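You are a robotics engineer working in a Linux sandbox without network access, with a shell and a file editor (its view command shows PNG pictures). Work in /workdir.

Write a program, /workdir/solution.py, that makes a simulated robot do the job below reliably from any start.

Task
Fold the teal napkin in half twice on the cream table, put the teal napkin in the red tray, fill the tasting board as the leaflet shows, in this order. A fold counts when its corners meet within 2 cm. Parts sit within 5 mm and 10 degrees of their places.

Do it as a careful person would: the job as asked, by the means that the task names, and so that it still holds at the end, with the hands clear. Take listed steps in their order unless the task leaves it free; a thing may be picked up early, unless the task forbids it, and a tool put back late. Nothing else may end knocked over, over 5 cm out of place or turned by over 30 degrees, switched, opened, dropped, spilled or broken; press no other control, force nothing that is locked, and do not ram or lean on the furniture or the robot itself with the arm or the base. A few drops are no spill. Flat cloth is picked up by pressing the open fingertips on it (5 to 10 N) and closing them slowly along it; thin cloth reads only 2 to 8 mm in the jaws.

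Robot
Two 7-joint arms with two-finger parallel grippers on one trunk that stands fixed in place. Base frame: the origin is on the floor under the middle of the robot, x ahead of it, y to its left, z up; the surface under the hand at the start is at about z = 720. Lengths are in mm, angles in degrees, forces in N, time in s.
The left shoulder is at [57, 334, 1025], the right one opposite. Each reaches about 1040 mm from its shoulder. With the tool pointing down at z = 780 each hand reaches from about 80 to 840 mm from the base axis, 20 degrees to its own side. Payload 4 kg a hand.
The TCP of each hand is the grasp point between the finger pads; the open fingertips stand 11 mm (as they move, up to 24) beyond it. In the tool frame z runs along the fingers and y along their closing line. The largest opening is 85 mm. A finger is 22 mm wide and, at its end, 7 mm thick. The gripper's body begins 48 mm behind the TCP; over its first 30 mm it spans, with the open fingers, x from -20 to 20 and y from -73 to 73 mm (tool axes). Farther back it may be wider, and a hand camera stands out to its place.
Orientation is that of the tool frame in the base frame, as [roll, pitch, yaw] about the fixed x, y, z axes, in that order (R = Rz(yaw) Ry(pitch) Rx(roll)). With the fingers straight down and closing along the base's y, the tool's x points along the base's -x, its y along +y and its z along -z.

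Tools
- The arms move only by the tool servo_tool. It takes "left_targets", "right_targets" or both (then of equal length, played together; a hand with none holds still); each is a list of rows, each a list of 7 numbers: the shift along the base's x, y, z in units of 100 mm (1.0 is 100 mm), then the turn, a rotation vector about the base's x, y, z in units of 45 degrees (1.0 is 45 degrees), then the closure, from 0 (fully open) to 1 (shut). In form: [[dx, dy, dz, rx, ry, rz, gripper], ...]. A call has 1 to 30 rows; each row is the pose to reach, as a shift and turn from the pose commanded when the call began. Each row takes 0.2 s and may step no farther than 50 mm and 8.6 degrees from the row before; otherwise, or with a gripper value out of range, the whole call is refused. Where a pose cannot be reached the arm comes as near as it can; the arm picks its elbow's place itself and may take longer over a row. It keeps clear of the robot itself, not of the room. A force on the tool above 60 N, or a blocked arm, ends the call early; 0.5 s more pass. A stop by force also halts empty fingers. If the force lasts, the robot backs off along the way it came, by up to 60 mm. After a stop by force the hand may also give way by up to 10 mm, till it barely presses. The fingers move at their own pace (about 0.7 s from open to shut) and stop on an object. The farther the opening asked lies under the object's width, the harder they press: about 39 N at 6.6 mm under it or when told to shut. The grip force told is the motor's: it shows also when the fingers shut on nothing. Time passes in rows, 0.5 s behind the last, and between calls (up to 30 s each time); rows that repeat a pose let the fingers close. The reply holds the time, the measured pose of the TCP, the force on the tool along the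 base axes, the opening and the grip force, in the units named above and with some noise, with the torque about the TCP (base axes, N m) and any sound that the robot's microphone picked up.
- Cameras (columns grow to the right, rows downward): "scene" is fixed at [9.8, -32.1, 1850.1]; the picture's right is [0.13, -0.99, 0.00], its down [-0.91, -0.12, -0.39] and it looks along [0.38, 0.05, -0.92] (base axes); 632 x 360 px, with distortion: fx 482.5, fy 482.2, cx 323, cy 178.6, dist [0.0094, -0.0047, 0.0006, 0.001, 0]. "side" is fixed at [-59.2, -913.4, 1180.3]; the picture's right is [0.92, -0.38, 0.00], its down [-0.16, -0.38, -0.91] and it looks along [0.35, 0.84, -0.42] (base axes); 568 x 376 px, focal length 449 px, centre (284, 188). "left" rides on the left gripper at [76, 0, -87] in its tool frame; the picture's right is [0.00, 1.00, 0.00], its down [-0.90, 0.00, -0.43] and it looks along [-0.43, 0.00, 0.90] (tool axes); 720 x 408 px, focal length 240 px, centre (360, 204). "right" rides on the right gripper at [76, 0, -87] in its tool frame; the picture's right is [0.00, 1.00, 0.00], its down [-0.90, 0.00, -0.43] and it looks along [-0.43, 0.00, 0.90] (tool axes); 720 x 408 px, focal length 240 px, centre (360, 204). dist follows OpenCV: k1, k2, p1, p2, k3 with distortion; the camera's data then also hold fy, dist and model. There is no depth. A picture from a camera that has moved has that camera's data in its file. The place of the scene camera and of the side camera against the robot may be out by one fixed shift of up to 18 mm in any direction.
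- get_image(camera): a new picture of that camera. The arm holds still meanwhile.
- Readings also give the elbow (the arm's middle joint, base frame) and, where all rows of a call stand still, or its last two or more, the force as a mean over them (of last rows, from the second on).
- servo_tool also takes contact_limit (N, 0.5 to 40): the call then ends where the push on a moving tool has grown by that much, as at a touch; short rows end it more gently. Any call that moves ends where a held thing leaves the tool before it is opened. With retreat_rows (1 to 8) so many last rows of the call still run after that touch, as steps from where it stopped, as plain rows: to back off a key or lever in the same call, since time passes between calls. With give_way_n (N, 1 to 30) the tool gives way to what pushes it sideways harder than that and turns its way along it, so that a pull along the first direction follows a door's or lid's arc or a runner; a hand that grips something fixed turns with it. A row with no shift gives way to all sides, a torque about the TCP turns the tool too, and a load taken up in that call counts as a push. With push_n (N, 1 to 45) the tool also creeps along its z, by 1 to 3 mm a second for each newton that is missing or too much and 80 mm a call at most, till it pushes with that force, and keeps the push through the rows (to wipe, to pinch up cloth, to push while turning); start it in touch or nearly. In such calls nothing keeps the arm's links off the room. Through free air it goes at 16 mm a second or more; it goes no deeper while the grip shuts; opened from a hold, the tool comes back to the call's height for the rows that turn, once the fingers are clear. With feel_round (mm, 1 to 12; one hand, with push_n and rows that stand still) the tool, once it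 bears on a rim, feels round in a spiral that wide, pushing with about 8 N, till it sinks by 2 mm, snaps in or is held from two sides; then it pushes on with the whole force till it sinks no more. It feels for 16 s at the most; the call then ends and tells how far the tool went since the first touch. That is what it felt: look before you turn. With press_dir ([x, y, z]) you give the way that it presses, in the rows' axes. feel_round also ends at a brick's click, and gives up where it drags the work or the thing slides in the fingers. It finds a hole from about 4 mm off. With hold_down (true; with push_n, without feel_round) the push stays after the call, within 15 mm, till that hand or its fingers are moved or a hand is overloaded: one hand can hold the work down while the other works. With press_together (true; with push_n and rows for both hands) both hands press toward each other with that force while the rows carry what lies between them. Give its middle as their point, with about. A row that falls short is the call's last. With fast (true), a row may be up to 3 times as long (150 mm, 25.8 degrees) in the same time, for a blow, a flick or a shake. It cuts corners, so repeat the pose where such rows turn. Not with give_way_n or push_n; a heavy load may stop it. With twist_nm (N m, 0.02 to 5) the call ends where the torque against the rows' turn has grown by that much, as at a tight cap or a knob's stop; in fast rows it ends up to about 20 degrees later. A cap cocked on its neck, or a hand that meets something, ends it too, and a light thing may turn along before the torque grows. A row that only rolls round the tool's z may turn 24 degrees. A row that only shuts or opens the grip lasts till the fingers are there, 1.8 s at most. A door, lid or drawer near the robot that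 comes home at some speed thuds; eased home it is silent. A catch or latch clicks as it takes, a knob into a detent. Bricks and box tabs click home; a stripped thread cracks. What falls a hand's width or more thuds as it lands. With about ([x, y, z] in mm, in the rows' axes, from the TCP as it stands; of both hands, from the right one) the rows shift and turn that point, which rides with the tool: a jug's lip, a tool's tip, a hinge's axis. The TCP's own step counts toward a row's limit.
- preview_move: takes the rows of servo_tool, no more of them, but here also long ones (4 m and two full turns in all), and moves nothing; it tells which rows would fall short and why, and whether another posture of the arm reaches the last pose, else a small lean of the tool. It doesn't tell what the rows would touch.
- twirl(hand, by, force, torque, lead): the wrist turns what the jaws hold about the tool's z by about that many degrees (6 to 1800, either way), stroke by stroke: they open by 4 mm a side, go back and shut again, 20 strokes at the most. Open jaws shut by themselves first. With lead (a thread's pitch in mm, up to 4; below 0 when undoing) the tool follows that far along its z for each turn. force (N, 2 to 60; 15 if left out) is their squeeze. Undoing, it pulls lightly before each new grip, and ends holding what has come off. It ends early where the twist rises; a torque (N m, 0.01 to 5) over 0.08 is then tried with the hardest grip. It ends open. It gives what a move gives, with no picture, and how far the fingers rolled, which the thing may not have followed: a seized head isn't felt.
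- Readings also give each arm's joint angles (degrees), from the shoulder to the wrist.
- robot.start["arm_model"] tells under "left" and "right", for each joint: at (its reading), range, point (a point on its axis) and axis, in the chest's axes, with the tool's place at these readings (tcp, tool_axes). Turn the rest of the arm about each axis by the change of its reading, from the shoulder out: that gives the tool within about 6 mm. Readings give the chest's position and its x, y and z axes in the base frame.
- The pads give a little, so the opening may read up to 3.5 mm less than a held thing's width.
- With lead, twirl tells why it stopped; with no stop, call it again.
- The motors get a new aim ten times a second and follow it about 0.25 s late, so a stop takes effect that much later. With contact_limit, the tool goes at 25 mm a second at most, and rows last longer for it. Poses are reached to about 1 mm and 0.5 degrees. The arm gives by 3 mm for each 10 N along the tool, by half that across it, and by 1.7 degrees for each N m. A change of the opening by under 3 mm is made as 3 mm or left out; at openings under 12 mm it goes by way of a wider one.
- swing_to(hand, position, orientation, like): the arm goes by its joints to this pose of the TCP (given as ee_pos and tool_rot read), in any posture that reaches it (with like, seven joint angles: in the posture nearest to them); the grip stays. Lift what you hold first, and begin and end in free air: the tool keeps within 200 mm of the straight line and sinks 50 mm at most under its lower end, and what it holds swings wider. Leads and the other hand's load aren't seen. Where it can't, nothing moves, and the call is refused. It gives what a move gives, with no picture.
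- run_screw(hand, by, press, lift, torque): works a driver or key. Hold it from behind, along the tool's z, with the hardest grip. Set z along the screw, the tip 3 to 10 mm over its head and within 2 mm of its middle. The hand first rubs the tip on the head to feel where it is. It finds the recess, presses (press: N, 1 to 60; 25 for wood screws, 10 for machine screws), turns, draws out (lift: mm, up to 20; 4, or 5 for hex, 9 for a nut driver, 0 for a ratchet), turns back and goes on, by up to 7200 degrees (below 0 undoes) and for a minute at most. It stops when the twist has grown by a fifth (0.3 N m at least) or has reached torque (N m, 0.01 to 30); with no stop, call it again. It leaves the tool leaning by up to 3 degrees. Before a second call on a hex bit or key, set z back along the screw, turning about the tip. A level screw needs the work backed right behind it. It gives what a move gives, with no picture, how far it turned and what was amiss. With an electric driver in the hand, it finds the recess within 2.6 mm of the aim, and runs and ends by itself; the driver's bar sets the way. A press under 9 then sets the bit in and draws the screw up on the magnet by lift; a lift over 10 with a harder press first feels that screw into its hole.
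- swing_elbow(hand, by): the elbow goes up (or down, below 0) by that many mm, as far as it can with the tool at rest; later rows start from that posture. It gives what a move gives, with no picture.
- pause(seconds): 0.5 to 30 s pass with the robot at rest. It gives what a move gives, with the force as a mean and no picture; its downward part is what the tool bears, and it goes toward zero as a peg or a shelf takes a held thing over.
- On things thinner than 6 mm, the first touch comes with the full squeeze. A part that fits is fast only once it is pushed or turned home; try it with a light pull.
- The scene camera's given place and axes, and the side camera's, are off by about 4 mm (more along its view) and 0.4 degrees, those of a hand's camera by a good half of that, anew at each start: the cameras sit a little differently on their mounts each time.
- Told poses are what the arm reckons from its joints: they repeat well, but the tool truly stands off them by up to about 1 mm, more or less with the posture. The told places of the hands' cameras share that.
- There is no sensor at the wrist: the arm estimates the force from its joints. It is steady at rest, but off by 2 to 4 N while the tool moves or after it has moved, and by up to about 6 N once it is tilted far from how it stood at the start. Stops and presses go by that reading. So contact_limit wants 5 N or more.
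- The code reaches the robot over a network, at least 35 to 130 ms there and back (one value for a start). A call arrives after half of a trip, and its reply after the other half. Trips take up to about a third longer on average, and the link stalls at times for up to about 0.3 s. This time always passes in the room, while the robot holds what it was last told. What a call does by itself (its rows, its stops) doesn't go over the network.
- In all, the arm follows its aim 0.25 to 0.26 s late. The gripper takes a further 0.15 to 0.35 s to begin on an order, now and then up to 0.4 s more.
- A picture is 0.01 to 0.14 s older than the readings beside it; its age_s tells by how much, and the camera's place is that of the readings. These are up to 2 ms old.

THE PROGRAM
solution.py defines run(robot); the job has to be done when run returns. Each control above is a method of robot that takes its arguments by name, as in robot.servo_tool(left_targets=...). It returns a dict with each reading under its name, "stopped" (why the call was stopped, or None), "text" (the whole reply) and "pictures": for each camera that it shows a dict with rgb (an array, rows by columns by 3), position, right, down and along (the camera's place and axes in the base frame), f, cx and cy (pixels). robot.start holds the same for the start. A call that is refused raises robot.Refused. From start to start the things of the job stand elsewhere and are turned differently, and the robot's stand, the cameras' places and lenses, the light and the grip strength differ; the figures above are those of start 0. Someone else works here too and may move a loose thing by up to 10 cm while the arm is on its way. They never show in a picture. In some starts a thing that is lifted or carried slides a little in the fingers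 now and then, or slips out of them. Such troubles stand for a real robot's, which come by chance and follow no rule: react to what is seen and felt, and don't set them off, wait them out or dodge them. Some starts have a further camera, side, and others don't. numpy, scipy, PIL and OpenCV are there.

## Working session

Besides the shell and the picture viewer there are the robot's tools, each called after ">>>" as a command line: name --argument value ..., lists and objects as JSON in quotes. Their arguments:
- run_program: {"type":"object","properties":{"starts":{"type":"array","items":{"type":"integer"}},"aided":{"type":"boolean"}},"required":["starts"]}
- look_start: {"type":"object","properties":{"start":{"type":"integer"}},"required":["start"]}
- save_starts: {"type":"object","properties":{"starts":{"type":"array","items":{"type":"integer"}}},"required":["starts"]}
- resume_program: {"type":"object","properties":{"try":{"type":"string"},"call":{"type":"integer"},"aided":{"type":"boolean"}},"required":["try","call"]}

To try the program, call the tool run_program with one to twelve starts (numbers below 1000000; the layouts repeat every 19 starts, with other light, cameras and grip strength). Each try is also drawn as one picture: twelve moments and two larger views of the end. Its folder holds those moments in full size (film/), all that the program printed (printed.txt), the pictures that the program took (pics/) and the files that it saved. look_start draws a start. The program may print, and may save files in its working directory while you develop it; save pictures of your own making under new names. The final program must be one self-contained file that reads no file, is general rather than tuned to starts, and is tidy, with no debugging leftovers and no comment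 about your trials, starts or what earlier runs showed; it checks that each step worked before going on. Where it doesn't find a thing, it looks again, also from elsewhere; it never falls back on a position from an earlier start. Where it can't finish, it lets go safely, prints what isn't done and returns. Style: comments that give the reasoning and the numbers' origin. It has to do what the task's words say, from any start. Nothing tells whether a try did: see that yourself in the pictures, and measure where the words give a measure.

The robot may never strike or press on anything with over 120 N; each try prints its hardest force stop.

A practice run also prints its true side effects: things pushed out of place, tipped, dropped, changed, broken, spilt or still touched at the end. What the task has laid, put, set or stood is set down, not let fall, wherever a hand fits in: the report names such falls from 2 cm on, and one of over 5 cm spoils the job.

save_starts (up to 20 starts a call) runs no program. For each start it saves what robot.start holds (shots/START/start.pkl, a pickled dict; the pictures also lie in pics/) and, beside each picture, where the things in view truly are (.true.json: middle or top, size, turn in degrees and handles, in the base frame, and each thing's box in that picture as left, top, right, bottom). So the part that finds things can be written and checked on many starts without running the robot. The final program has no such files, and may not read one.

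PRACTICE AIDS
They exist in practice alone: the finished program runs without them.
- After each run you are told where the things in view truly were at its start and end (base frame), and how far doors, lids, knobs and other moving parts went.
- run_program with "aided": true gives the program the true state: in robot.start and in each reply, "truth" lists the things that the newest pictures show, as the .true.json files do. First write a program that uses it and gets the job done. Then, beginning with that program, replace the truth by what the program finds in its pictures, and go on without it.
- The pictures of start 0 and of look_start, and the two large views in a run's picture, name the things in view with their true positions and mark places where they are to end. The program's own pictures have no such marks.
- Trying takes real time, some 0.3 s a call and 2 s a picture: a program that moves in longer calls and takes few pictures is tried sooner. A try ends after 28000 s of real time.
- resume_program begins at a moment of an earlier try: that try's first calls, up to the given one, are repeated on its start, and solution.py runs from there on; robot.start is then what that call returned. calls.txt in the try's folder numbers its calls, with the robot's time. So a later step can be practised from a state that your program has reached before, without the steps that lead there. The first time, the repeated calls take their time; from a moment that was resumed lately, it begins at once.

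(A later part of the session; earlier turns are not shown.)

```bash
cd /workdir && cat src/f_napkin.py src/f_tray.py
```

```text
class Napkin(Cloth):
    """Spreads the napkin, folds it twice and lays it in the tray."""

    def __init__(self, job, centre):
        super().__init__(job, centre)
        self.spine = None   # once it is folded twice: the direction from its middle to the last fold
        self.spot = None    # the square of free table on which it is to lie flat
        self.tail = None    # where a corner lies that is known to be a true one
        self.tried = []     # places in the heap that were no good to start from

    def choose_spot(self):
        """Chooses the square nearest to the robot's middle that leaves room for the hands beside the board and rack.

        The tray and the tasters can be moved out of its way; it gives way to the tasters where that costs little.
        """
        x, rim = max(self.room.near_edge + SIDE / 2 + 20, 450.0), np.linspace(-1, 1, 15) * SIDE / 2

        def leftmost(without, room):
            for y in np.arange(-20.0, -400, -5):
                hem = np.stack([x + rim, np.full(len(rim), y + SIDE / 2)], 1)
                if all(self.room.gap(hem - [0, inside], without).min() > room for inside in (0, 70, 140)):
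                    break
            return y

        y, generous = leftmost(FLAVOURS + ("tray",), 55), leftmost(("tray",), 55)
        self.spot = Box((x, generous if generous > max(y - 70, -190) else y), 0, (SIDE, SIDE), 0)
        dbg.log('spot', self.spot.centre)  #D

    # ---- spreading

    def look_left(self, over, height=340.0):
        return Outline(self.job.view("left", over, height, 180), self.room)

    def fan_out(self):
        """Trails the napkin from the right hand, so that the corner farthest from it lies free at the tail."""
        spot, length = self.spot, np.sqrt(2) * SIDE - 15 - self.grip["right"][0]
        tail = np.array([445.0, spot.centre[1] + 50])   # no farther out, or the left hand could not reach it
        end = self.held_at("right", at(tail - [0, length + 10], TABLE + 55), 90)
        self.trail({"right": end}, -spot.axes[1], self.over_table(length, length, 55))
        outline = self.look_left(tail - [0, 80])
        dbg.cloth('fan', outline, self.tips("right"))  #D
        return outline

    def tent(self, tail):
        """Trails the napkin from the right hand's corner and from a hem of the corner across from it.

        The cloth falls into two flaps of unequal size, and the larger one stands out beyond the smaller, with its
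        corner as a single layer.
        """
        # The far hem is the better one: the larger flap then comes to lie on top.
        k = max((0, 1), key=lambda k: min(tail.lengths[k], 100) + 15 * np.sign(tail.legs[k][0] - tail.legs[1 - k][0]))
        inward = perp(tail.legs[k]) * np.sign(perp(tail.legs[k]) @ tail.inward)
        along = np.clip(tail.lengths[k] - 25, 50, 110)
        pose = self.pinch_pose("left", tail.p + along * tail.legs[k] + HEM_DEPTH * inward, bearing(inward))
        self.job.travel("left", pose.shifted(60 * UP))
        self.pinch_at("left", pose, bearing(inward))

        # The cloth between the two grips, less what the fingers cover and gather.
        inset = self.grip["right"][0] / np.sqrt(2)
        span = np.hypot(SIDE - along - PINCH_OPENING / 2 - inset, SIDE - HEM_DEPTH - 11 - inset) - 8
        left = np.array([self.room.near_edge + 330, self.spot.centre[1] + 115])
        right, skew = left - [0, span], 30 * np.sign(perp(self.tips("right")[:2] - pose.p[:2]) @ inward)
        dbg.log('  hem', k, np.round(tail.lengths), 'span', round(span))  #D
        self.trail({"left": self.held_at("left", at(left, self.floor(left) + 12), -90 + skew),
                    "right": self.held_at("right", at(right, self.floor(right) + 12), 97)},
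                   heading(0), self.over_edge(0.78 * SIDE, left[0], 18))
        self.let_go({"left": 15 * heading(0)})
        outline = self.look_left(left - [110, 110])
        dbg.cloth('tent', outline, self.tips("right"))  #D
        return outline

    def open_out(self, corner, grip):
        """Starts from one corner, lays a neighbour of it open, and trails the napkin flat by two corners."""
        self.take_corner("right", corner, grip)
        outline, held = self.fan_out(), self.tips("right")
        tail = max(outline.corners, key=lambda c: norm(c.p - held[:2]), default=None)
        if tail is None:
            raise Setback("the napkin did not trail out")
        if norm(at(tail.p, TABLE) - held) < 1.1 * SIDE:
            self.tail = tail.p   # what the hand holds is no corner, but what hung lowest is one
            raise Setback("the first grip was not on a corner")
        # A sharp tail is folded along its diagonal, with its two hems on each other.
        if 65 < tail.angle < 115 and max(tail.lengths) > 55:
            outline, held = self.tent(tail), self.tips("right")
            tail = max(outline.corners, key=lambda c: norm(c.p - held[:2]), default=tail)
        found = [c for c in outline.corners if 0.8 * SIDE < norm(at(c.p, TABLE) - held) < 1.05 * SIDE
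                 and abs(c.angle - 88) < 18 and c.misses(held) < 18 and min(c.lengths) > 40]
        if not found:
            raise Setback("no second corner shows")
        corner = min(found, key=lambda c: abs(c.angle - 90) + c.misses(held))
        sign = np.sign(perp(corner.p - held[:2]) @ corner.inward)
        # A tail that lies clean belongs to a large flap underneath, whose face is not the one that the hand holds.
        if dbg.var('dc', 1) and self.hem_faults(tail, corner) < 25 and min(tail.lengths) > 45:
            self.let_go({"right": 20 * heading(-90)})
            self.lay_flat(tail, corner, sign)
        else:
            self.take_corner("left", corner, turn=90 - bearing(corner.p - held[:2]))
            self.lay_flat(None, None, sign)

    def lay_flat(self, left, right, sign):
        """Takes the two ends of a hem and trails the napkin onto the spot: away from the robot if sign is 1."""
        ends = {}
        if left:
            turn = wrap(90 - bearing(left.p - right.p))
            self.job.travel("left", self.job.camera_over("left", left.p + [0, 60], 300, 180))
            self.take_corner("right", right, turn=turn)
            self.take_corner("left", left, turn=turn)
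        dbg.log('  flat', bool(left), sign)  #D
        for hand, side in zip(HANDS, (1, -1)):
            # Each ridge shortens the hem between the hands by about a sixth of the opening that gathered it.
            (depth, opening), outward = self.grip[hand], np.array([sign, side])
            end = self.spot.place(outward * (SIDE / 2 - depth / np.sqrt(2) - np.array([0, opening / 6])))
            ends[hand] = self.held_at(hand, at(end, TABLE + 10), bearing(-outward))
        length = SIDE - 22
        course = self.over_edge(length, end[0], 10) if sign > 0 else self.over_table(length, length, 10)
        self.trail(ends, sign * self.spot.axes[0], course)
        dbg.truth('trailed', 'scene')  #D
        for hand, pose in ends.items():
            self.iron(hand, pose.shifted(-8 * UP))

    @staticmethod
    def hem_faults(a, b):
        """How far, in degrees and millimetres, two corners are from being the ends of one open hem."""
        length = norm(a.p - b.p)
        return abs(a.angle - 90) + abs(b.angle - 90) + a.misses(b.p) + b.misses(a.p) + max(abs(length - SIDE + 5) - 10, 0)

    def neighbours(self, outline):
        """The two corners that are most surely the ends of one hem, as `lay_flat` takes them; or None."""
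        pairs = []
        for a in outline.corners:
            for b in outline.corners:
                way = a.p - b.p
                if way[1] > -60 and self.hem_faults(a, b) < 60:
                    short = sum(max(60 - length, 0) for length in a.lengths + b.lengths)
                    sign = np.sign(perp(way) @ (outline.centre - a.p))
                    cost = self.hem_faults(a, b) + 0.3 * short + 0.2 * abs(wrap(bearing(way) - 90)) - 15 * sign
                    pairs.append((cost, a, b, sign))
        return min(pairs, key=lambda pair: pair[0])[1:] if pairs and outline.area > 0.55 * SIDE ** 2 else None

    def first_corner(self, outline):
        """A true corner is sharp, has straight legs and stands far out of the heap."""
        usual = 75 if outline.area < 0.3 * SIDE ** 2 else 88   # in a heap the corners are arched and look sharper

        def merit(c):
            again = any(norm(c.p - place) < 25 for place in self.tried)
            return min(*c.lengths, 40) + norm(c.p - outline.centre) - abs(c.angle - usual) + 0.4 * c.p[1] - 200 * again

        corner = max(outline.corners, key=merit, default=None)
        if corner is None:
            corner = Corner(outline.points[np.argmax(outline.points[:, 1])], (heading(-45), heading(-135)), (0, 0))
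        self.tried.append(corner.p)
        return corner

    def spread(self):
        """Works until the napkin lies flat; gives its corners."""
        for attempt in range(8):
            outline = self.look()
            if outline.square(0):
                return outline.square(0)
            dbg.limit()  #D
            pair = self.neighbours(outline)
            tail, self.tail = self.tail is not None and outline.corner_near(self.tail, 25), None
            try:
                if pair:
                    self.lay_flat(*pair)
                elif tail:
                    self.open_out(tail, FREE_CORNER if tail.angle > 72 else HEAP_CORNER)
                else:
                    self.open_out(self.first_corner(outline), HEAP_CORNER)
            except Setback as why:
                dbg.log('SETBACK', why)  #D
                self.put_down(self.spot.centre)
        raise GiveUp("the napkin would not lie flat")

    def square_up(self, corners):
        """Irons creased corners and stretches the shorter diagonal; gives the corners as they lie then.

        Wrinkles along one diagonal shorten the other, and no folds can bring the corners of a rhombus together.
        """
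        hands = ("right", "right", "left", "left")
        for hand, corner in zip(hands, corners):
            if corner.angle < 80:
                pose = self.pinch_pose(hand, corner.p + 30 * corner.inward, bearing(corner.inward))
                self.job.travel(hand, pose.but(opening=0.0).shifted(35 * UP))
                self.iron(hand, pose)
        shorter, longer = sorted([[("right", corners[0].p), ("left", corners[2].p)], [("left", corners[3].p), ("right", corners[1].p)]],
                                 key=lambda pair: norm(pair[0][1] - pair[1][1]))
        (holder, near), (puller, far) = shorter
        way, short = unit(far - near), norm(longer[0][1] - longer[1][1]) - norm(far - near)
        if short > 9:
            for hand, place in ((holder, near + 45 * way), (puller, far - 45 * way)):
                pose = self.pinch_pose(hand, place, bearing(way), 30.0)
                self.job.travel(hand, pose.shifted(30 * UP))
                now = self.touch(hand, pose)
                if hand == holder:
                    self.arms.play({hand: [now] * 2}, push_n=PINCH_FORCE, press_dir=[0, 0, -1], hold_down=True)
            pull = at((short + 12) * way, 0)
            self.press(puller, [now.shifted(pull * part) for part in (0, 0.25, 0.5, 0.75, 1, 1, 1)])
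            dbg.truth('pulled', 'scene')  #D
            self.press(puller, [now.shifted(pull * part) for part in (0.8, 0.6, 0.5)])
            self.arms.move({hand: self.arms.pose(hand).shifted(40 * UP) for hand in HANDS}, step=20)
        elif min(c.angle for c in corners) >= 80:
            return corners
        return self.look().square(0)

    # ---- folding

    def fold(self, grips, way, end, length, stretch):
        """Lifts the fold's line by `grips` so that both halves hang alike, and lays them down together.

        The fold comes to lie across `way` at the place `end`.
        """
        ends, middle = {}, (grips["left"].p + grips["right"].p) / 2
        across = unit((grips["left"].p - grips["right"].p)[:2])
        span, turn = norm(grips["left"].p - grips["right"].p) + stretch, wrap(bearing(way) + 90 - bearing(across), 180)
        for hand, side in zip(HANDS, (1, -1)):
            pose, out = grips[hand], side * heading(bearing(across) + turn)
            ends[hand] = pose.but(p=at(end + out * span / 2, middle[2] + LOOP), yaw=pose.yaw + turn, opening=0.0,
                                  lean=-out * norm(pose.lean) * (span < SIDE / 2))
        self.trail(ends, way, self.over_table(length, length, LOOP))
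        dbg.truth('down', 'scene')  #D
        self.let_go({hand: 45 * way for hand in HANDS})

    def first_fold(self, corners):
        # The half that comes to lie underneath ends about 5 mm short, so it gets that much more.
        right, left = (corners[0].p + corners[1].p) / 2, (corners[2].p + corners[3].p) / 2
        across, half, grips = unit(left - right), norm(left - right) / 2, {}
        self.centre = (left + right) / 2 + 2.5 * perp(across)
        for hand, side in (("right", -1), ("left", 1)):
            grips[hand] = self.pinch_pose(hand, self.centre + side * (half - HEM_DEPTH) * across, bearing(across))
            self.job.travel(hand, grips[hand].shifted(60 * UP))
            self.pinch_at(hand, grips[hand], bearing(-side * across))
            dbg.truth('pinched', hand)  #D
        self.fold(grips, self.spot.axes[0], self.spot.place([50, 0]), SIDE / 2 - 18, 4)

    def oblong(self, height=400.0, yaw=-90.0):
        """The rectangle round the folded napkin, its first axis the longer."""
        outline = self.look(height, yaw, TABLE + 4)
        box = outline.rectangle()
        if box.size[0] < box.size[1]:
            box = Box(box.centre, box.yaw + 90, box.size[::-1], 0)
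        return box, outline

    def crease(self, start, end):
        """Dabs a fold's loop flat between two places, so that it can no longer roll."""
        yaw, count = self.arms.allowed_yaw("right", (start + end) / 2, bearing(end - start) + 90, 180), round(norm(end - start) / 100)
        poses = [Pose(at(start + (end - start) * (i + 0.5) / count, TABLE + tip_reach(45) + 1), yaw, opening=45.0) for i in range(count)]
        self.job.travel("right", poses[0].shifted(30 * UP))
        for pose in poses:
            self.job.go({"right": [pose.shifted(30 * UP), pose.shifted(8 * UP), pose, pose, pose, pose.shifted(30 * UP)]})

    def slide(self, box, centre, turn):
        """Presses the wide-open fingertips on the folded napkin, which then slides and turns with them as a whole."""
        yaw = self.arms.allowed_yaw("right", box.centre, box.yaw + 90, 180, -140 - turn / 2)
        pose = Pose(at(box.centre, TABLE + tip_reach(FULL_OPEN) + 3), yaw)
        self.job.travel("right", pose.shifted(16 * UP))
        now = self.touch("right", pose)
        self.arms.move({"right": now.but(p=at(centre, now.p[2]), yaw=now.yaw + turn)}, step=20, push_n=5, press_dir=[0, 0, -1])
        self.job.go({"right": self.arms.pose("right").shifted(60 * UP)})
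        self.centre = centre

    def second_fold(self):
        box, outline = self.oblong(yaw=-180)
        if dbg.var('crease', 1):
            loop = box.centre + (box.size[1] / 2 - 9) * box.axes[1] * np.sign(box.axes[1][0])
            self.crease(loop - box.axes[0] * SIDE / 2, loop + box.axes[0] * SIDE / 2)
            dbg.truth('creased', 'scene')  #D
        # The hands can only work side by side, so the long way must lie along x; the first fold's loop goes to the left.
        centre = self.spot.place([np.clip(450 - self.spot.centre[0], self.room.near_edge + 175 - self.spot.centre[0], 0), 0])
        self.slide(box, centre, wrap(-box.yaw, 180) % 180)
        box, outline = self.oblong()
        way = heading(wrap(box.yaw, 180))
        across, grips = perp(way), {}
        for hand, side, depth in (("right", -1, HEM_DEPTH + 11), ("left", 1, HEM_DEPTH + 9)):
            # The hands are 11 cm apart: their cameras face outwards and they lean apart by 13 degrees.
            place = outline.edge_towards(box.centre - 6 * way, side * across) - side * depth * across
            pose = Pose(at(place, TABLE + 2), bearing(way) + side * 270, -13 * side * across, PINCH_OPENING + 2)
            grips[hand] = pose.but(p=pose.p - TIP * pose.axes[:, 2])
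            self.job.travel(hand, grips[hand].shifted(at(100 * side * across, 150)))
            self.job.go({hand: grips[hand].shifted(40 * UP)})
            self.pinch_at(hand, grips[hand], bearing(-side * across))
            dbg.truth('pinched', hand)  #D
        self.fold(grips, way, box.centre + 70 * way, SIDE / 2 - 15, dbg.var('stretch', 12))
        self.job.go({hand: self.arms.pose(hand).shifted(at(120 * side * across, 80)) for hand, side in zip(HANDS, (1, -1))})
        self.spine = way

    # ---- tray

    def folded(self, height=330.0):
        """The rectangle round the twice folded napkin, its first axis towards the last fold."""
        outline = self.look(height, z=TABLE + 6)
        box = outline.rectangle()
        turns = round(wrap(bearing(self.spine) - box.yaw) / 90)
        box = Box(box.centre, box.yaw + 90 * turns, box.size[::-1] if turns % 2 else box.size, 0)
        self.spine = box.axes[0]
        return box, outline

    def into_tray(self):
        """Draws the napkin over the tray's rim by its last fold. It never hangs, so its layers stay on each other."""
        tray, (box, outline) = self.room.things["tray"], self.folded()

        def trouble(way):
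            stage = tray.centre - 220 * way
            tight = max(self.room.table.distance(stage) + 110, 0) + max(125 - self.room.gap(stage, ["tray"]), 0)
            return norm(stage - box.centre) + 10 * tight + 0.3 * abs(wrap(bearing(way) - box.yaw))

        way = min((heading(tray.yaw + 90 * k) for k in range(4)), key=trouble)
        stage = tray.centre - 220 * way
        for _ in range(3):
            turn = wrap(bearing(way) - box.yaw)
            if abs(turn) < 12 and abs((stage - box.centre) @ perp(way)) < 25 and -15 < (stage - box.centre) @ way < 80:
                break
            self.slide(box, stage, turn)
            self.spine = way
            box, outline = self.folded()
            dbg.truth('staged'); dbg.log('  turn', round(turn), 'left', round(wrap(bearing(way) - box.yaw)), (stage - box.centre).round())  #D
        place = outline.edge_towards(box.centre, self.spine) - 24 * self.spine
        pose = self.pinch_pose("right", place, box.yaw)
        self.job.travel("right", pose.shifted(60 * UP))
        self.pinch_at("right", pose, box.yaw + 180)
        # The fingertips pass 25 mm over the rim, and go on as they sink to the tray's floor, to keep the cloth taut.
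        end, yaw = tray.centre + (box.size[0] / 2 - 20) * way, pose.yaw + wrap(bearing(way) - box.yaw)
        course = [at(place + 8 * self.spine, TABLE + 45), at(end - 110 * way, TABLE + 45), at(end - 20 * way, TABLE + 40), at(end, TABLE + 16)]
        poses = [self.job.fingertips_at("right", point, yaw, 0.0, level=True) for point in course]
        self.carry({"right": poses}, step=14)
        dbg.truth('drawn', 'right')  #D
        self.iron("right", poses[-1].shifted(-10 * UP), PINCH_OPENING + 4)
        self.centre, self.spine = tray.centre, way
        box, outline = self.folded()
        if np.abs(tray.local(outline.points)).max() > 108:
            raise GiveUp("the napkin lies on the tray's rim")


class Tray:
    """Slides the tray out of the napkin's way and back again, with the right hand."""

    def __init__(self, job, scout):
        self.job, self.arms, self.room, self.scout = job, job.arms, job.room, scout
        self.moved = np.zeros(2)

    def look(self):
        self.job.park("left")
        return self.scout.confirm("tray", self.job.view("right", self.room.things["tray"].centre, 330, -90))

    def slide(self, by, napkin):
        """Shuts the fingers on the middle of a wall that is handy and far from the napkin, and draws the tray along."""
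        tray, options = self.look(), []
        for k in range(4):
            out = heading(tray.yaw + 90 * k)
            place = tray.centre + 112 * out
            yaw = self.arms.allowed_yaw("right", place, bearing(out) + 90, 180)
            pose = self.job.fingertips_at("right", at(place, TABLE + 8), yaw, 30.0)
            cost = 3 * norm(pose.lean) + max(190 - norm(place - napkin), 0) + 0.05 * norm(place - self.arms.SHOULDER["right"][:2])
            options.append((cost + 100 * (not self.arms.reaches("right", pose.shifted(at(by, 0)))), pose))
        pose = min(options, key=lambda option: option[0])[1]
        self.job.travel("right", pose.shifted(30 * UP))
        self.job.go({"right": pose}, step=6, contact_limit=10)
        self.job.go({"right": pose.but(opening=0.0)}, rest=3)
        self.arms.move({"right": pose.but(opening=0.0).shifted(at(by, 0))}, step=25)
        now = self.arms.pose("right").but(opening=30.0)
        tray.centre, self.moved = tray.centre + (now.p - pose.p)[:2], self.moved + (now.p - pose.p)[:2]
        self.arms.move({"right": now}, rest=2)
        self.job.go({"right": now.shifted(70 * UP)})
        self.look()

    def slide_to(self, moved, napkin):
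        def action():
            if norm(moved - self.moved) > 15:
                self.slide(moved - self.moved, napkin)
        self.job.retry(action, lambda: self.job.lift("right"))

    def clear_away(self, area, napkin):
        """Takes the shortest shift that leaves 45 mm round an area and keeps the tray on the table."""
        shifts = lattice(np.arange(-150, 151, 10), np.arange(-350, 1, 10), [0])[:, :2]
        rim = self.room.things["tray"].place(frames((230, 230), [0], 0, 9)[:, :2] * 1.02)
        rims, lengths = rim + shifts[:, None], np.linalg.norm(shifts, axis=1)
        overhang = np.maximum(self.room.table.distance(rims).max(1) - max(self.room.table.distance(rim).max(), -20), 0)
        self.slide_to(shifts[np.argmin(lengths + 10 * np.maximum(45 - area.distance(rims).min(1), 0) + 30 * overhang)], napkin)
```

```bash
cd /workdir && cat src/g_parts.py exp/common.py exp/e10.py exp/q.py; cat lg.sh tv.py
```

```text
# ----------------------------------------------------------- tasting board

class Parts:
    """Moves the tasters and pegs with the left hand."""

    TASTER_GRIP = 43.0   # TCP above a taster's foot: the pads then hold its rim and stay clear of the board

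    def __init__(self, job, scout):
        self.job, self.arms, self.room, self.scout = job, job.arms, job.room, scout
        self.taken = None   # the pose in which the held part was taken
        self.foot = None    # its lower end, in the tool's axes

    def foot_place(self):
        pose = self.arms.pose("left")
        return pose.p + pose.axes @ self.foot

    def with_foot_at(self, point, turn):
        pose = self.taken.turned(turn)
        return pose.but(p=point - pose.axes @ self.foot)

    def roomiest(self, poses, without):
        """Of some poses, the nearest one that has room enough."""
        def merit(pose):
            turn = abs(pose.yaw - self.arms.yaw["left"])
            return min(self.room.hand_gap(pose, without), 12) - 0.02 * turn - 0.1 * norm(pose.lean) - norm(self.arms.overreach("left", pose))
        return max(poses, key=merit)

    def yaws(self, place):
        return self.arms.middle_yaw("left", place) + np.arange(-140, 141, 10)

    def holds(self):
        return self.taken is not None and self.arms.squeeze("left") > 5 and self.arms.width("left") > self.taken.opening + 1

    def carry(self, goal, radius, without=()):
        try:
            self.job.travel("left", goal, goal.p[2] - (goal.p + goal.axes @ self.foot)[2], radius, without, step=32)
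        finally:
            if not self.holds():
                dbg.part('LOST')  #D
                raise Setback("the part slipped from the fingers")

    def grasp(self, pose, foot, width):
        """Goes down round a part, grips it just hard enough, and lifts it clear of its hole."""
        self.job.go({"left": pose.shifted(32 * UP)}, step=30)
        self.job.go({"left": pose}, step=5, contact_limit=10)
        self.job.go({"left": pose.but(opening=width - 4)}, rest=3)
        self.taken = self.arms.pose("left")
        self.foot = self.taken.axes.T @ (foot - self.taken.p) * [1, 0, 1]   # the jaws have centred it
        dbg.part('gripped', self)  #D
        if not self.holds() or self.arms.width("left") > width + 3:
            self.release(pose.opening)
            raise Setback("the fingers missed the part")
        self.job.go({"left": self.taken.shifted(28 * UP)}, step=10)

    def release(self, opening):
        now = self.arms.pose("left").but(opening=opening)
        self.arms.move({"left": now}, rest=3)
        self.arms.move({"left": [now.shifted(15 * UP), now.shifted(55 * UP)]}, step=16)
        self.taken = None

    def lower(self, mouth, turn, depth):
        """Lowers the part at a place until it bears; gives how far below that place its foot has come."""
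        above = self.with_foot_at(mouth + 6 * UP, turn)
        self.job.go({"left": above}, step=16)
        self.job.go({"left": above})   # a second go takes out what the first fell short by
        dbg.part('above', self, mouth)  #D
        self.arms.move({"left": above.shifted(-(depth + 10) * UP)}, step=2.5, contact_limit=7)
        dbg.part('lowered', self, mouth)  #D
        return mouth[2] - self.foot_place()[2]

    def feel_in(self, mouth, force):
        """Feels round for the hole that the part has missed; gives the same as `lower`."""
        self.arms.play({"left": [self.arms.pose("left")] * 3}, push_n=force, press_dir=[0, 0, -1], feel_round=4)
        dbg.part('felt', self, mouth); dbg.log(self.arms.reply['text'][:300])  #D
        return mouth[2] - self.foot_place()[2]

    # ---- tasters

    def taster_top(self, name):
        """Hovers over a taster and finds the hole in its top."""
        view = self.arms.picture("left")
        box = self.scout.confirm(name, view)
        top = view.hole(at(box.centre, TABLE + TASTER_TOP), PEGS["wafer"][4], 8)
        if top is None:
            raise Setback(f"the {name} taster's top is not to be seen")
        return top[:2]

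    def take_taster(self, name):
        def grip(xy, yaw):
            return self.job.leaning("left", at(xy, TABLE + self.TASTER_GRIP), 0, yaw, 70.0, level=True)

        centre = self.room.things[name].centre
        pose = self.roomiest([grip(centre, yaw) for yaw in self.yaws(centre)], [name])
        self.job.travel("left", pose.shifted(85 * UP))
        centre = self.room.things[name].centre = self.taster_top(name)
        dbg.aim(name + ' taster', centre)  #D
        self.grasp(grip(centre, pose.yaw), at(centre, TABLE), 49.5)

    def turn_for(self, name, foot):
        poses = [self.with_foot_at(foot, yaw - self.taken.yaw).but(opening=62.0) for yaw in self.yaws(foot)]
        return self.roomiest(poses, [name]).yaw - self.taken.yaw

    def set_aside(self, name, place):
        self.take_taster(name)
        foot = at(place, TABLE)
        turn = self.turn_for(name, foot)
        self.carry(self.with_foot_at(foot + 20 * UP, turn), 28, [name])
        self.lower(foot, turn, 0)
        self.room.things[name].centre = place
        self.release(64.0)

    def board_place(self, local, height=BOARD_TOP):
        return at(self.room.things["board"].place(local), TABLE + height)

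    def seat_taster(self, name):
        self.take_taster(name)
        mouth = self.board_place(WELLS[name])
        turn = self.turn_for(name, mouth - 10 * UP)
        self.carry(self.with_foot_at(mouth + 20 * UP, turn), 28, [name])
        depth = self.lower(mouth, turn, BOARD_TOP)
        if depth < 6:
            depth = self.feel_in(mouth, 8)
        self.room.things[name].centre, self.room.things[name].height = mouth[:2], 60 + BOARD_TOP - depth
        self.release(62.0)
        dbg.part('released')  #D

    # ---- pegs

    def take_peg(self, kind):
        """Takes the peg of that kind that is nearest to the hand's camera, with the jaws on its flat faces."""
        slot = min(y for y, other in self.room.slots.items() if other == kind)
        length, thickness = PEGS[kind][:2]

        def grip():
            rack = self.room.things["rack"]
            foot = at(rack.place((0, slot)), TABLE + RACK_FLOOR)
            return self.job.leaning("left", foot + (length - 4) * UP, 0, rack.yaw + 90, 28.0, level=True), foot

        self.job.travel("left", self.job.in_reach("left", grip()[0].shifted(110 * UP)))
        self.scout.confirm("rack", self.arms.picture("left"))
        dbg.aim(kind, grip()[1])  #D
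        self.grasp(*grip(), thickness)
        del self.room.slots[slot]

    def find_foot(self, kind):
        """Measures where the held peg's end is, at the height at which it is taken to be."""
        view, foot, radius = self.arms.picture("left"), self.foot_place(), PEGS[kind][3]
        # Cast on the level of its end, the peg is a band that runs away from the camera.
        towards, steps = unit((view.position - foot)[:2]), np.arange(-16, 16, 0.2)
        patch = foot[:2] + steps[:, None, None] * towards + steps[None, :, None] * perp(towards)
        band = view.sample(np.dstack([patch, np.full(patch.shape[:2], foot[2])]), view.shade(kind))
        rows = np.flatnonzero(0.2 * band.sum(1) > radius)
        if len(rows) < 10 or rows[-1] == len(steps) - 1:
            raise Setback(f"the {kind}'s end is not to be seen")
        end = band[max(rows[-1] - 35, 0):rows[-1]].sum(0)
        place = foot[:2] + (steps[rows[-1]] - 0.87 * radius) * towards + (end @ steps) / end.sum() * perp(towards)
        pose = self.arms.pose("left")
        self.foot = pose.axes.T @ (at(place, foot[2]) - pose.p)
        dbg.part('foot %s w %.1f' % ((place - foot[:2]).round(1), 0.2 * end.sum() / 35), self)  #D

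    def insert(self, kind, name, mouth):
        """Takes a peg and sets it into the hole that is expected at `mouth`."""
        length, thickness, width, _, bore = PEGS[kind]
        self.take_peg(kind)
        board = self.room.things["board"]
        turn = board.yaw + 90 - self.taken.yaw
        for attempt in range(3):
            # Beside the board the camera sees the peg against the bare table.
            beside = at(board.place([105, board.local(mouth)[1]]), max(mouth[2] + 35, TABLE + 80))
            self.carry(self.with_foot_at(beside, turn), 15, ["rack"])
            self.find_foot(kind)
            self.carry(self.with_foot_at(mouth + 35 * UP, turn), 8)
            found = self.arms.picture("left").hole(mouth, bore)
            dbg.log('  hole', None if found is None else (found - mouth).round(1), round(dbg.contrast, 2))  #D
            if found is None:
                raise Setback(f"the hole for the {kind} is not to be seen")
            mouth = found
            depth = self.lower(mouth, turn, 30)
            if depth < 6 and attempt:
                depth = self.feel_in(mouth, 8)
            if depth >= 6:
                break
            # It has touched beside the hole, which tells its true length below the fingers.
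            self.foot = self.foot + self.arms.pose("left").axes.T @ (min(depth, 0) * UP)
        else:
            raise Setback(f"the {kind} would not go into its hole")
        self.arms.play({"left": [self.arms.pose("left")] * 5}, push_n=12, press_dir=[0, 0, -1])
        dbg.part('pushed', self, mouth)  #D
        self.room.things[name] = Box(mouth, board.yaw, (thickness, width), self.foot_place()[2] + length - TABLE)
        self.release(24.0)
        dbg.part('released')  #D

    def steps(self):
        """The leaflet's steps, in its order."""
        def into_board(local, kind):
            return f"{kind} {local[1]}", lambda: self.insert(kind, f"{kind} {local[1]}", self.board_place(local))

        def into_taster(name):
            box = self.room.things[name]
            self.insert("wafer", name + " wafer", at(box.centre, TABLE + box.height - 1))

        pegs = [into_board(local, kind) for local, kind in HOLES.items()]
        return (pegs[:1] + [(name + " taster", lambda name=name: self.seat_taster(name)) for name in FLAVOURS]
                + [(name + " wafer", lambda name=name: into_taster(name)) for name in FLAVOURS] + pegs[1:])

    def clear_away(self, area):
        """Moves the tasters that are near an area of the table to free places on the left."""
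        for name in sorted(FLAVOURS, key=lambda name: -self.room.things[name].centre[1]):
            centre, board = self.room.things[name].centre, self.room.things["board"]
            if area.distance(centre) < 78:
                places = board.centre + lattice(np.arange(-80, 270, 10), np.arange(-200, 210, 10), [0])[:, :2]
                merit = np.minimum(self.room.gap(places, [name]), 62) + np.minimum(area.distance(places) - 130, 0)
                place = places[np.argmax(merit - 0.01 * np.linalg.norm(places - centre, axis=1))]
                self.job.park("right")
                self.job.retry(lambda: self.set_aside(name, place), lambda: self.recover(name))

    def recover(self, name):
        self.job.lift("left")
        self.taken = None
        self.scout.search(name)

import time,os,glob
class Limit(Exception): pass
class Dbg:
    a=None; cap=1e9
    def log(s,*a):
        with open('log.txt','a') as f: print(*a,file=f)
    V={}
    def var(s,k,d): return s.V.get(k,d)
    def limit(s):
        if s.a.reply['clock']>s.cap: raise Limit()
    def own(s):
        n=s.a.truth.get('teal napkin'); return n and np.array(n['own_corners'])
    def truth(s,tag,cam=None):
        if not s.a.aided: 
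            s.log(s.a.reply['clock'],tag); return
        if cam: s.a.picture(cam)
        o=s.own(); d=lambda i,j:round(norm(o[i]-o[j])); n=s.a.truth['teal napkin']
        s.log(s.a.reply['clock'],'#%d'%s.a.n,tag,o.astype(int).tolist(),'d',d(0,1),d(1,2),d(2,3),d(3,0),'x',d(0,2),d(1,3),'top',n['top_z'],'open',n['lies_open'])
    def cloth(s,tag,o,held=None):
        s.truth(tag)
        if o.area: s.log('    area %.2f'%(o.area/SIDE**2),o.whole,o.rectangle().size.round(),[(c.p.round().tolist(),round(c.angle),np.round(c.lengths).tolist())+(() if held is None else (round(norm(at(c.p,TABLE)-held)),)) for c in o.corners if c.angle<125])
    NAMES={'table':'cream table','board':'tasting board','rack':'garnish rack','leaflet':'tasting leaflet','tray':'red tray','number':'table number','spoon':'gelato spoon','wafer':'wafer roll'}
    def near(s,name,xy):
        name=s.NAMES.get(name,name if 'taster' in name else name+' taster')
        c=[t for t in getattr(s.a,'all',[]) if t['name']==name]
        return min(c,key=lambda t:norm(np.array(t.get('centre',t.get('top'))[:2])-xy[:2]),default=None)
    def found(s,name,box,rating):
        t=s.near(name,box.centre)
        s.log('  found',name,'%.2f'%rating,box.centre.round(),*(('err',(box.centre-t.get('centre',t.get('top'))[:2]).round(1),'' if name in FLAVOURS else round(wrap(box.yaw-t['yaw'],90),1)) if t else ()))
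    def aim(s,name,xy):
        s.cur=name; t=s.near(name,xy); s.log(s.a.reply['clock'],'#%d'%s.a.n,'AIM',name,(xy[:2]-t['centre'][:2]).round(1) if t else '')
    def part(s,tag,parts=None,mouth=None):
        a=s.a; out=[]; r=a.reply; snd=[l for l in r['text'].split('\n') if 'click' in l or 'thud' in l]
        if tag in('above','released','LOST'): a.picture('left')
        if parts: s.foot=parts.foot_place(); out=['foot',s.foot.round(1)]+(['to mouth',(s.foot-mouth).round(1)] if mouth is not None else [])
        t=s.near(s.cur,s.foot)
        if t: out+=['true',np.array(t['centre'][:2]+t['foot_top_z'][:1]).astype(int),'tilt',t['tilt'],'yaw',t['yaw']]
        s.log('  ',r['clock'],tag,*out,'w',a.width('left'),a.squeeze('left'),'F',a.force('left').round(),*snd)
dbg=Dbg(); log=dbg.log; np.set_printoptions(suppress=True)
class X(Arms):
    def __init__(s,robot):
        super().__init__(robot); s.truth={}; s.keep(robot.start); s.aided=bool(s.truth); dbg.a=s; s.n=0
    def keep(s,r):
        if r.get('truth'):
            s.all=r['truth']
            for t in r['truth']: s.truth[t['name']]=t
    def call(s,tool,**k):
        r=super().call(tool,**k); s.keep(r); s.n+=1
        if r['stopped'] and 'contact_limit' not in k: log('STOP',tool,r['stopped'])
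        odd=[l[:170]+str([np.round(r[h+'_elbow']).tolist() for h in HANDS]) for l in r['text'].split('\n') if 'short' in l or 'sound' in l or 'heard' in l]
        if odd: log('TEXT',r['clock'],odd)
        return r
    def picture(s,c):
        r=s.robot.get_image(camera=c); s.keep(r); s.n+=1
        return View(r['pictures'][c], s.width(c), s.lens[c]) if c in HANDS else None
    def thing(s,name): return s.truth.get(name)
    def st(s,h,tag=''):
        p=s.pose(h); log(f"{tag} t={s.reply['clock']} {h} p={p.p} yaw={p.yaw:.1f} lean={p.lean.round(1)} F={s.force(h)} w={s.width(h)} q={np.round(s.reply[h+'_joint angles']).tolist()}")
def home(a):
    r=a.call('swing_to',hand='left',position=[340,330,1050],orientation=[180,0,-90],like=[0,20,-10,90,5,70,80]); a.unwrap_yaw('left')
def start_no(): return int(os.getcwd().split('start')[-1])
def run(robot):
    a=X(robot); k=start_no(); dbg.cap=250; dbg.V=dict(crease=1,dc=k//19%2,stretch=(4,14)[k%2])
    job=Job(a,Room()); scout=Scout(job); parts=Parts(job,scout); tray=Tray(job,scout)
    try:
        n=Napkin(job,scout.survey().centre); log('SURVEY',a.reply['clock'],time.strftime('%M:%S'))
        if k>=1900:
            job.park('right')
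            for name,step in parts.steps():
                log('STEP',name,a.reply['clock'])
                try: job.retry(step,lambda:parts.recover(name.split()[0] if 'taster' in name else 'rack'),2)
                except GiveUp as e: log('GIVEUP',name,repr(e))
            job.view('left',job.room.things['board'].centre,330,180)
        else:
            n.choose_spot(); tray.clear_away(n.spot,n.centre); parts.clear_away(n.spot)
            c=n.spread(); log('FLAT',a.reply['clock'],time.strftime('%M:%S'))
            c=n.square_up(c)
            if c is None: raise GiveUp('not square')
            n.first_fold(c); n.second_fold(); n.folded(); log('FOLDED',a.reply['clock'])
            tray.slide_to(np.zeros(2),n.centre); n.into_tray()
    except (GiveUp,Limit) as e: log('GIVEUP',repr(e))
    log('END',a.reply['clock'],time.strftime('%M:%S'))
def resume(robot,layout):
    a=X(robot)
    for h in HANDS:
        if a.width(h)<12: a.opening[h]=0.0
    import sys; sys.path.insert(0,'/workdir'); import tr
    T={t['name']:t for t in tr.truth(layout)}; a.picture('scene'); T.update(a.truth)
    room=true_room(T); job=Job(a,room); n=Napkin(job)
    n.centre=np.array(T['teal napkin']['centre'][:2]); n.choose_spot()
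    return a,job,n
def own(a): return np.array(a.thing('teal napkin')['own_corners'])
def gaps(a,tag=''):
    o=own(a); d=lambda i,j:round(norm(o[i]-o[j]))
    log(a.reply['clock'],'#%d'%a.n,tag,o.astype(int).tolist(),'01 12 23 30 02 13:',d(0,1),d(1,2),d(2,3),d(3,0),d(0,2),d(1,3),'top',a.thing('teal napkin')['top_z'])
def touch(n,hand,pose):
    n.job.go({hand: pose.shifted(10 * UP)}, step=30)
    n.arms.move({hand: pose.shifted(-8 * UP)}, step=4, contact_limit=5)
    return n.arms.pose(hand)
def pin(n,hand,pose,force=7,rows=5):
    a=n.arms; now=touch(n,hand,pose)
    a.play({hand: [now.but(opening=pose.opening*o) for o in list(np.linspace(1,0,rows+1))+[0]]}, push_n=force, press_dir=[0,0,-1])
    z=a.pose(hand).p[2]; F=a.force(hand)
    n.job.go({hand: a.pose(hand).shifted(8*UP)},step=3)
    log('  pin',hand,now.p.round(),round(now.yaw),'op',pose.opening,'F',force,'z',z,F,'w',a.width(hand),a.squeeze(hand))
def unpin(n,hand,pose,to,force=7):
    a=n.arms; now=touch(n,hand,pose.but(opening=0))
    a.play({hand: [now.but(opening=to*o) for o in (0,0,.2,.4,.6,.8,1,1,1)]}, push_n=force, press_dir=[0,0,-1])
    z=a.pose(hand).p[2]
    n.job.go({hand: [a.pose(hand).shifted(8*UP),a.pose(hand).shifted(45*UP)]},step=12)
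    log('  unpin',hand,now.p.round(),'z',z)
def run(robot):
    f=sorted(glob.glob('/workdir/q/*.py'))[0]; src=open(f).read(); os.rename(f,'variant.txt'); log('VARIANT',f)
    g=globals(); g['robot']=robot; exec(src,g)
#!/bin/bash
grep -v '^TRUTH' runs/$1_start$2/log.txt | grep -E "${3:-.}" | sed -E 's/\.0\b//g; s/, /,/g; s/ +/ /g; s/([0-9]\.[0-9])[0-9]+/\1/g; s/ [0-9]{2}:[0-9]{2} / /; s/\. / /g; s/\.\]/]/g' | cut -c1-${W:-170}
"""top views of logged cloth pictures: tv.py RUN TAG[,TAG] starts..."""
import sys,re,glob,json,cv2,numpy as np,ld,mont,solution as S
run,tags=sys.argv[1],sys.argv[2].split(','); ims=[]; first='-1' in sys.argv; px=1.6
for s in [x for x in sys.argv[3:] if x!='-1']:
    d=f'runs/{run}_start{s}'; calls=[l.split() for l in open(d+'/calls.txt')]
    pics=[f for f in sorted(glob.glob(d+'/pics/*.png'),key=lambda f:int(f.split('/')[-1].split('_')[0])) if '/000_' not in f]
    gi=[int(c[0]) for c in calls if c[-1]=='get_image']; off=len(gi)-len(pics)
    for l in open(d+'/log.txt'):
        m=re.match(r'([\d.]+) #(\d+) (\w+) (\[\[.*?\]\])',l)
        if not m or m[3] not in tags: continue
        t=float(m[1]); cand=[i for i,c in enumerate([c for c in calls if c[-1]=='get_image']) if float(c[1])<t+0.8]
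        f=pics[cand[-1]-off]; v=ld.load(f); o=np.array(json.loads(m[4]),float); c=(o[:,:2].max(0)+o[:,:2].min(0))/2
        W,H=300,230; g=np.stack(np.meshgrid(c[1]+(W/2-np.arange(W))*px,c[0]+(H/2-np.arange(H))*px),-1)[...,::-1]
        im=v.sample(np.dstack([g,np.full((H,W),722.)]))[...,::-1].copy(); im=np.clip(im*1.25,0,255).astype(np.uint8)
        for i,p in enumerate(o):
            q=(int(W/2-(p[1]-c[1])/px),int(H/2-(p[0]-c[0])/px)); cv2.circle(im,q,2,(0,0,255),-1); cv2.putText(im,str(i),(q[0]+4,q[1]),0,0.4,(0,0,255),1)
        cv2.putText(im,f'{s} {m[3]} #{m[2]}',(3,12),0,0.45,(0,0,0),1); ims.append(im)
        if first: break
mont.mont(ims,'view/m.png',5,300)
```

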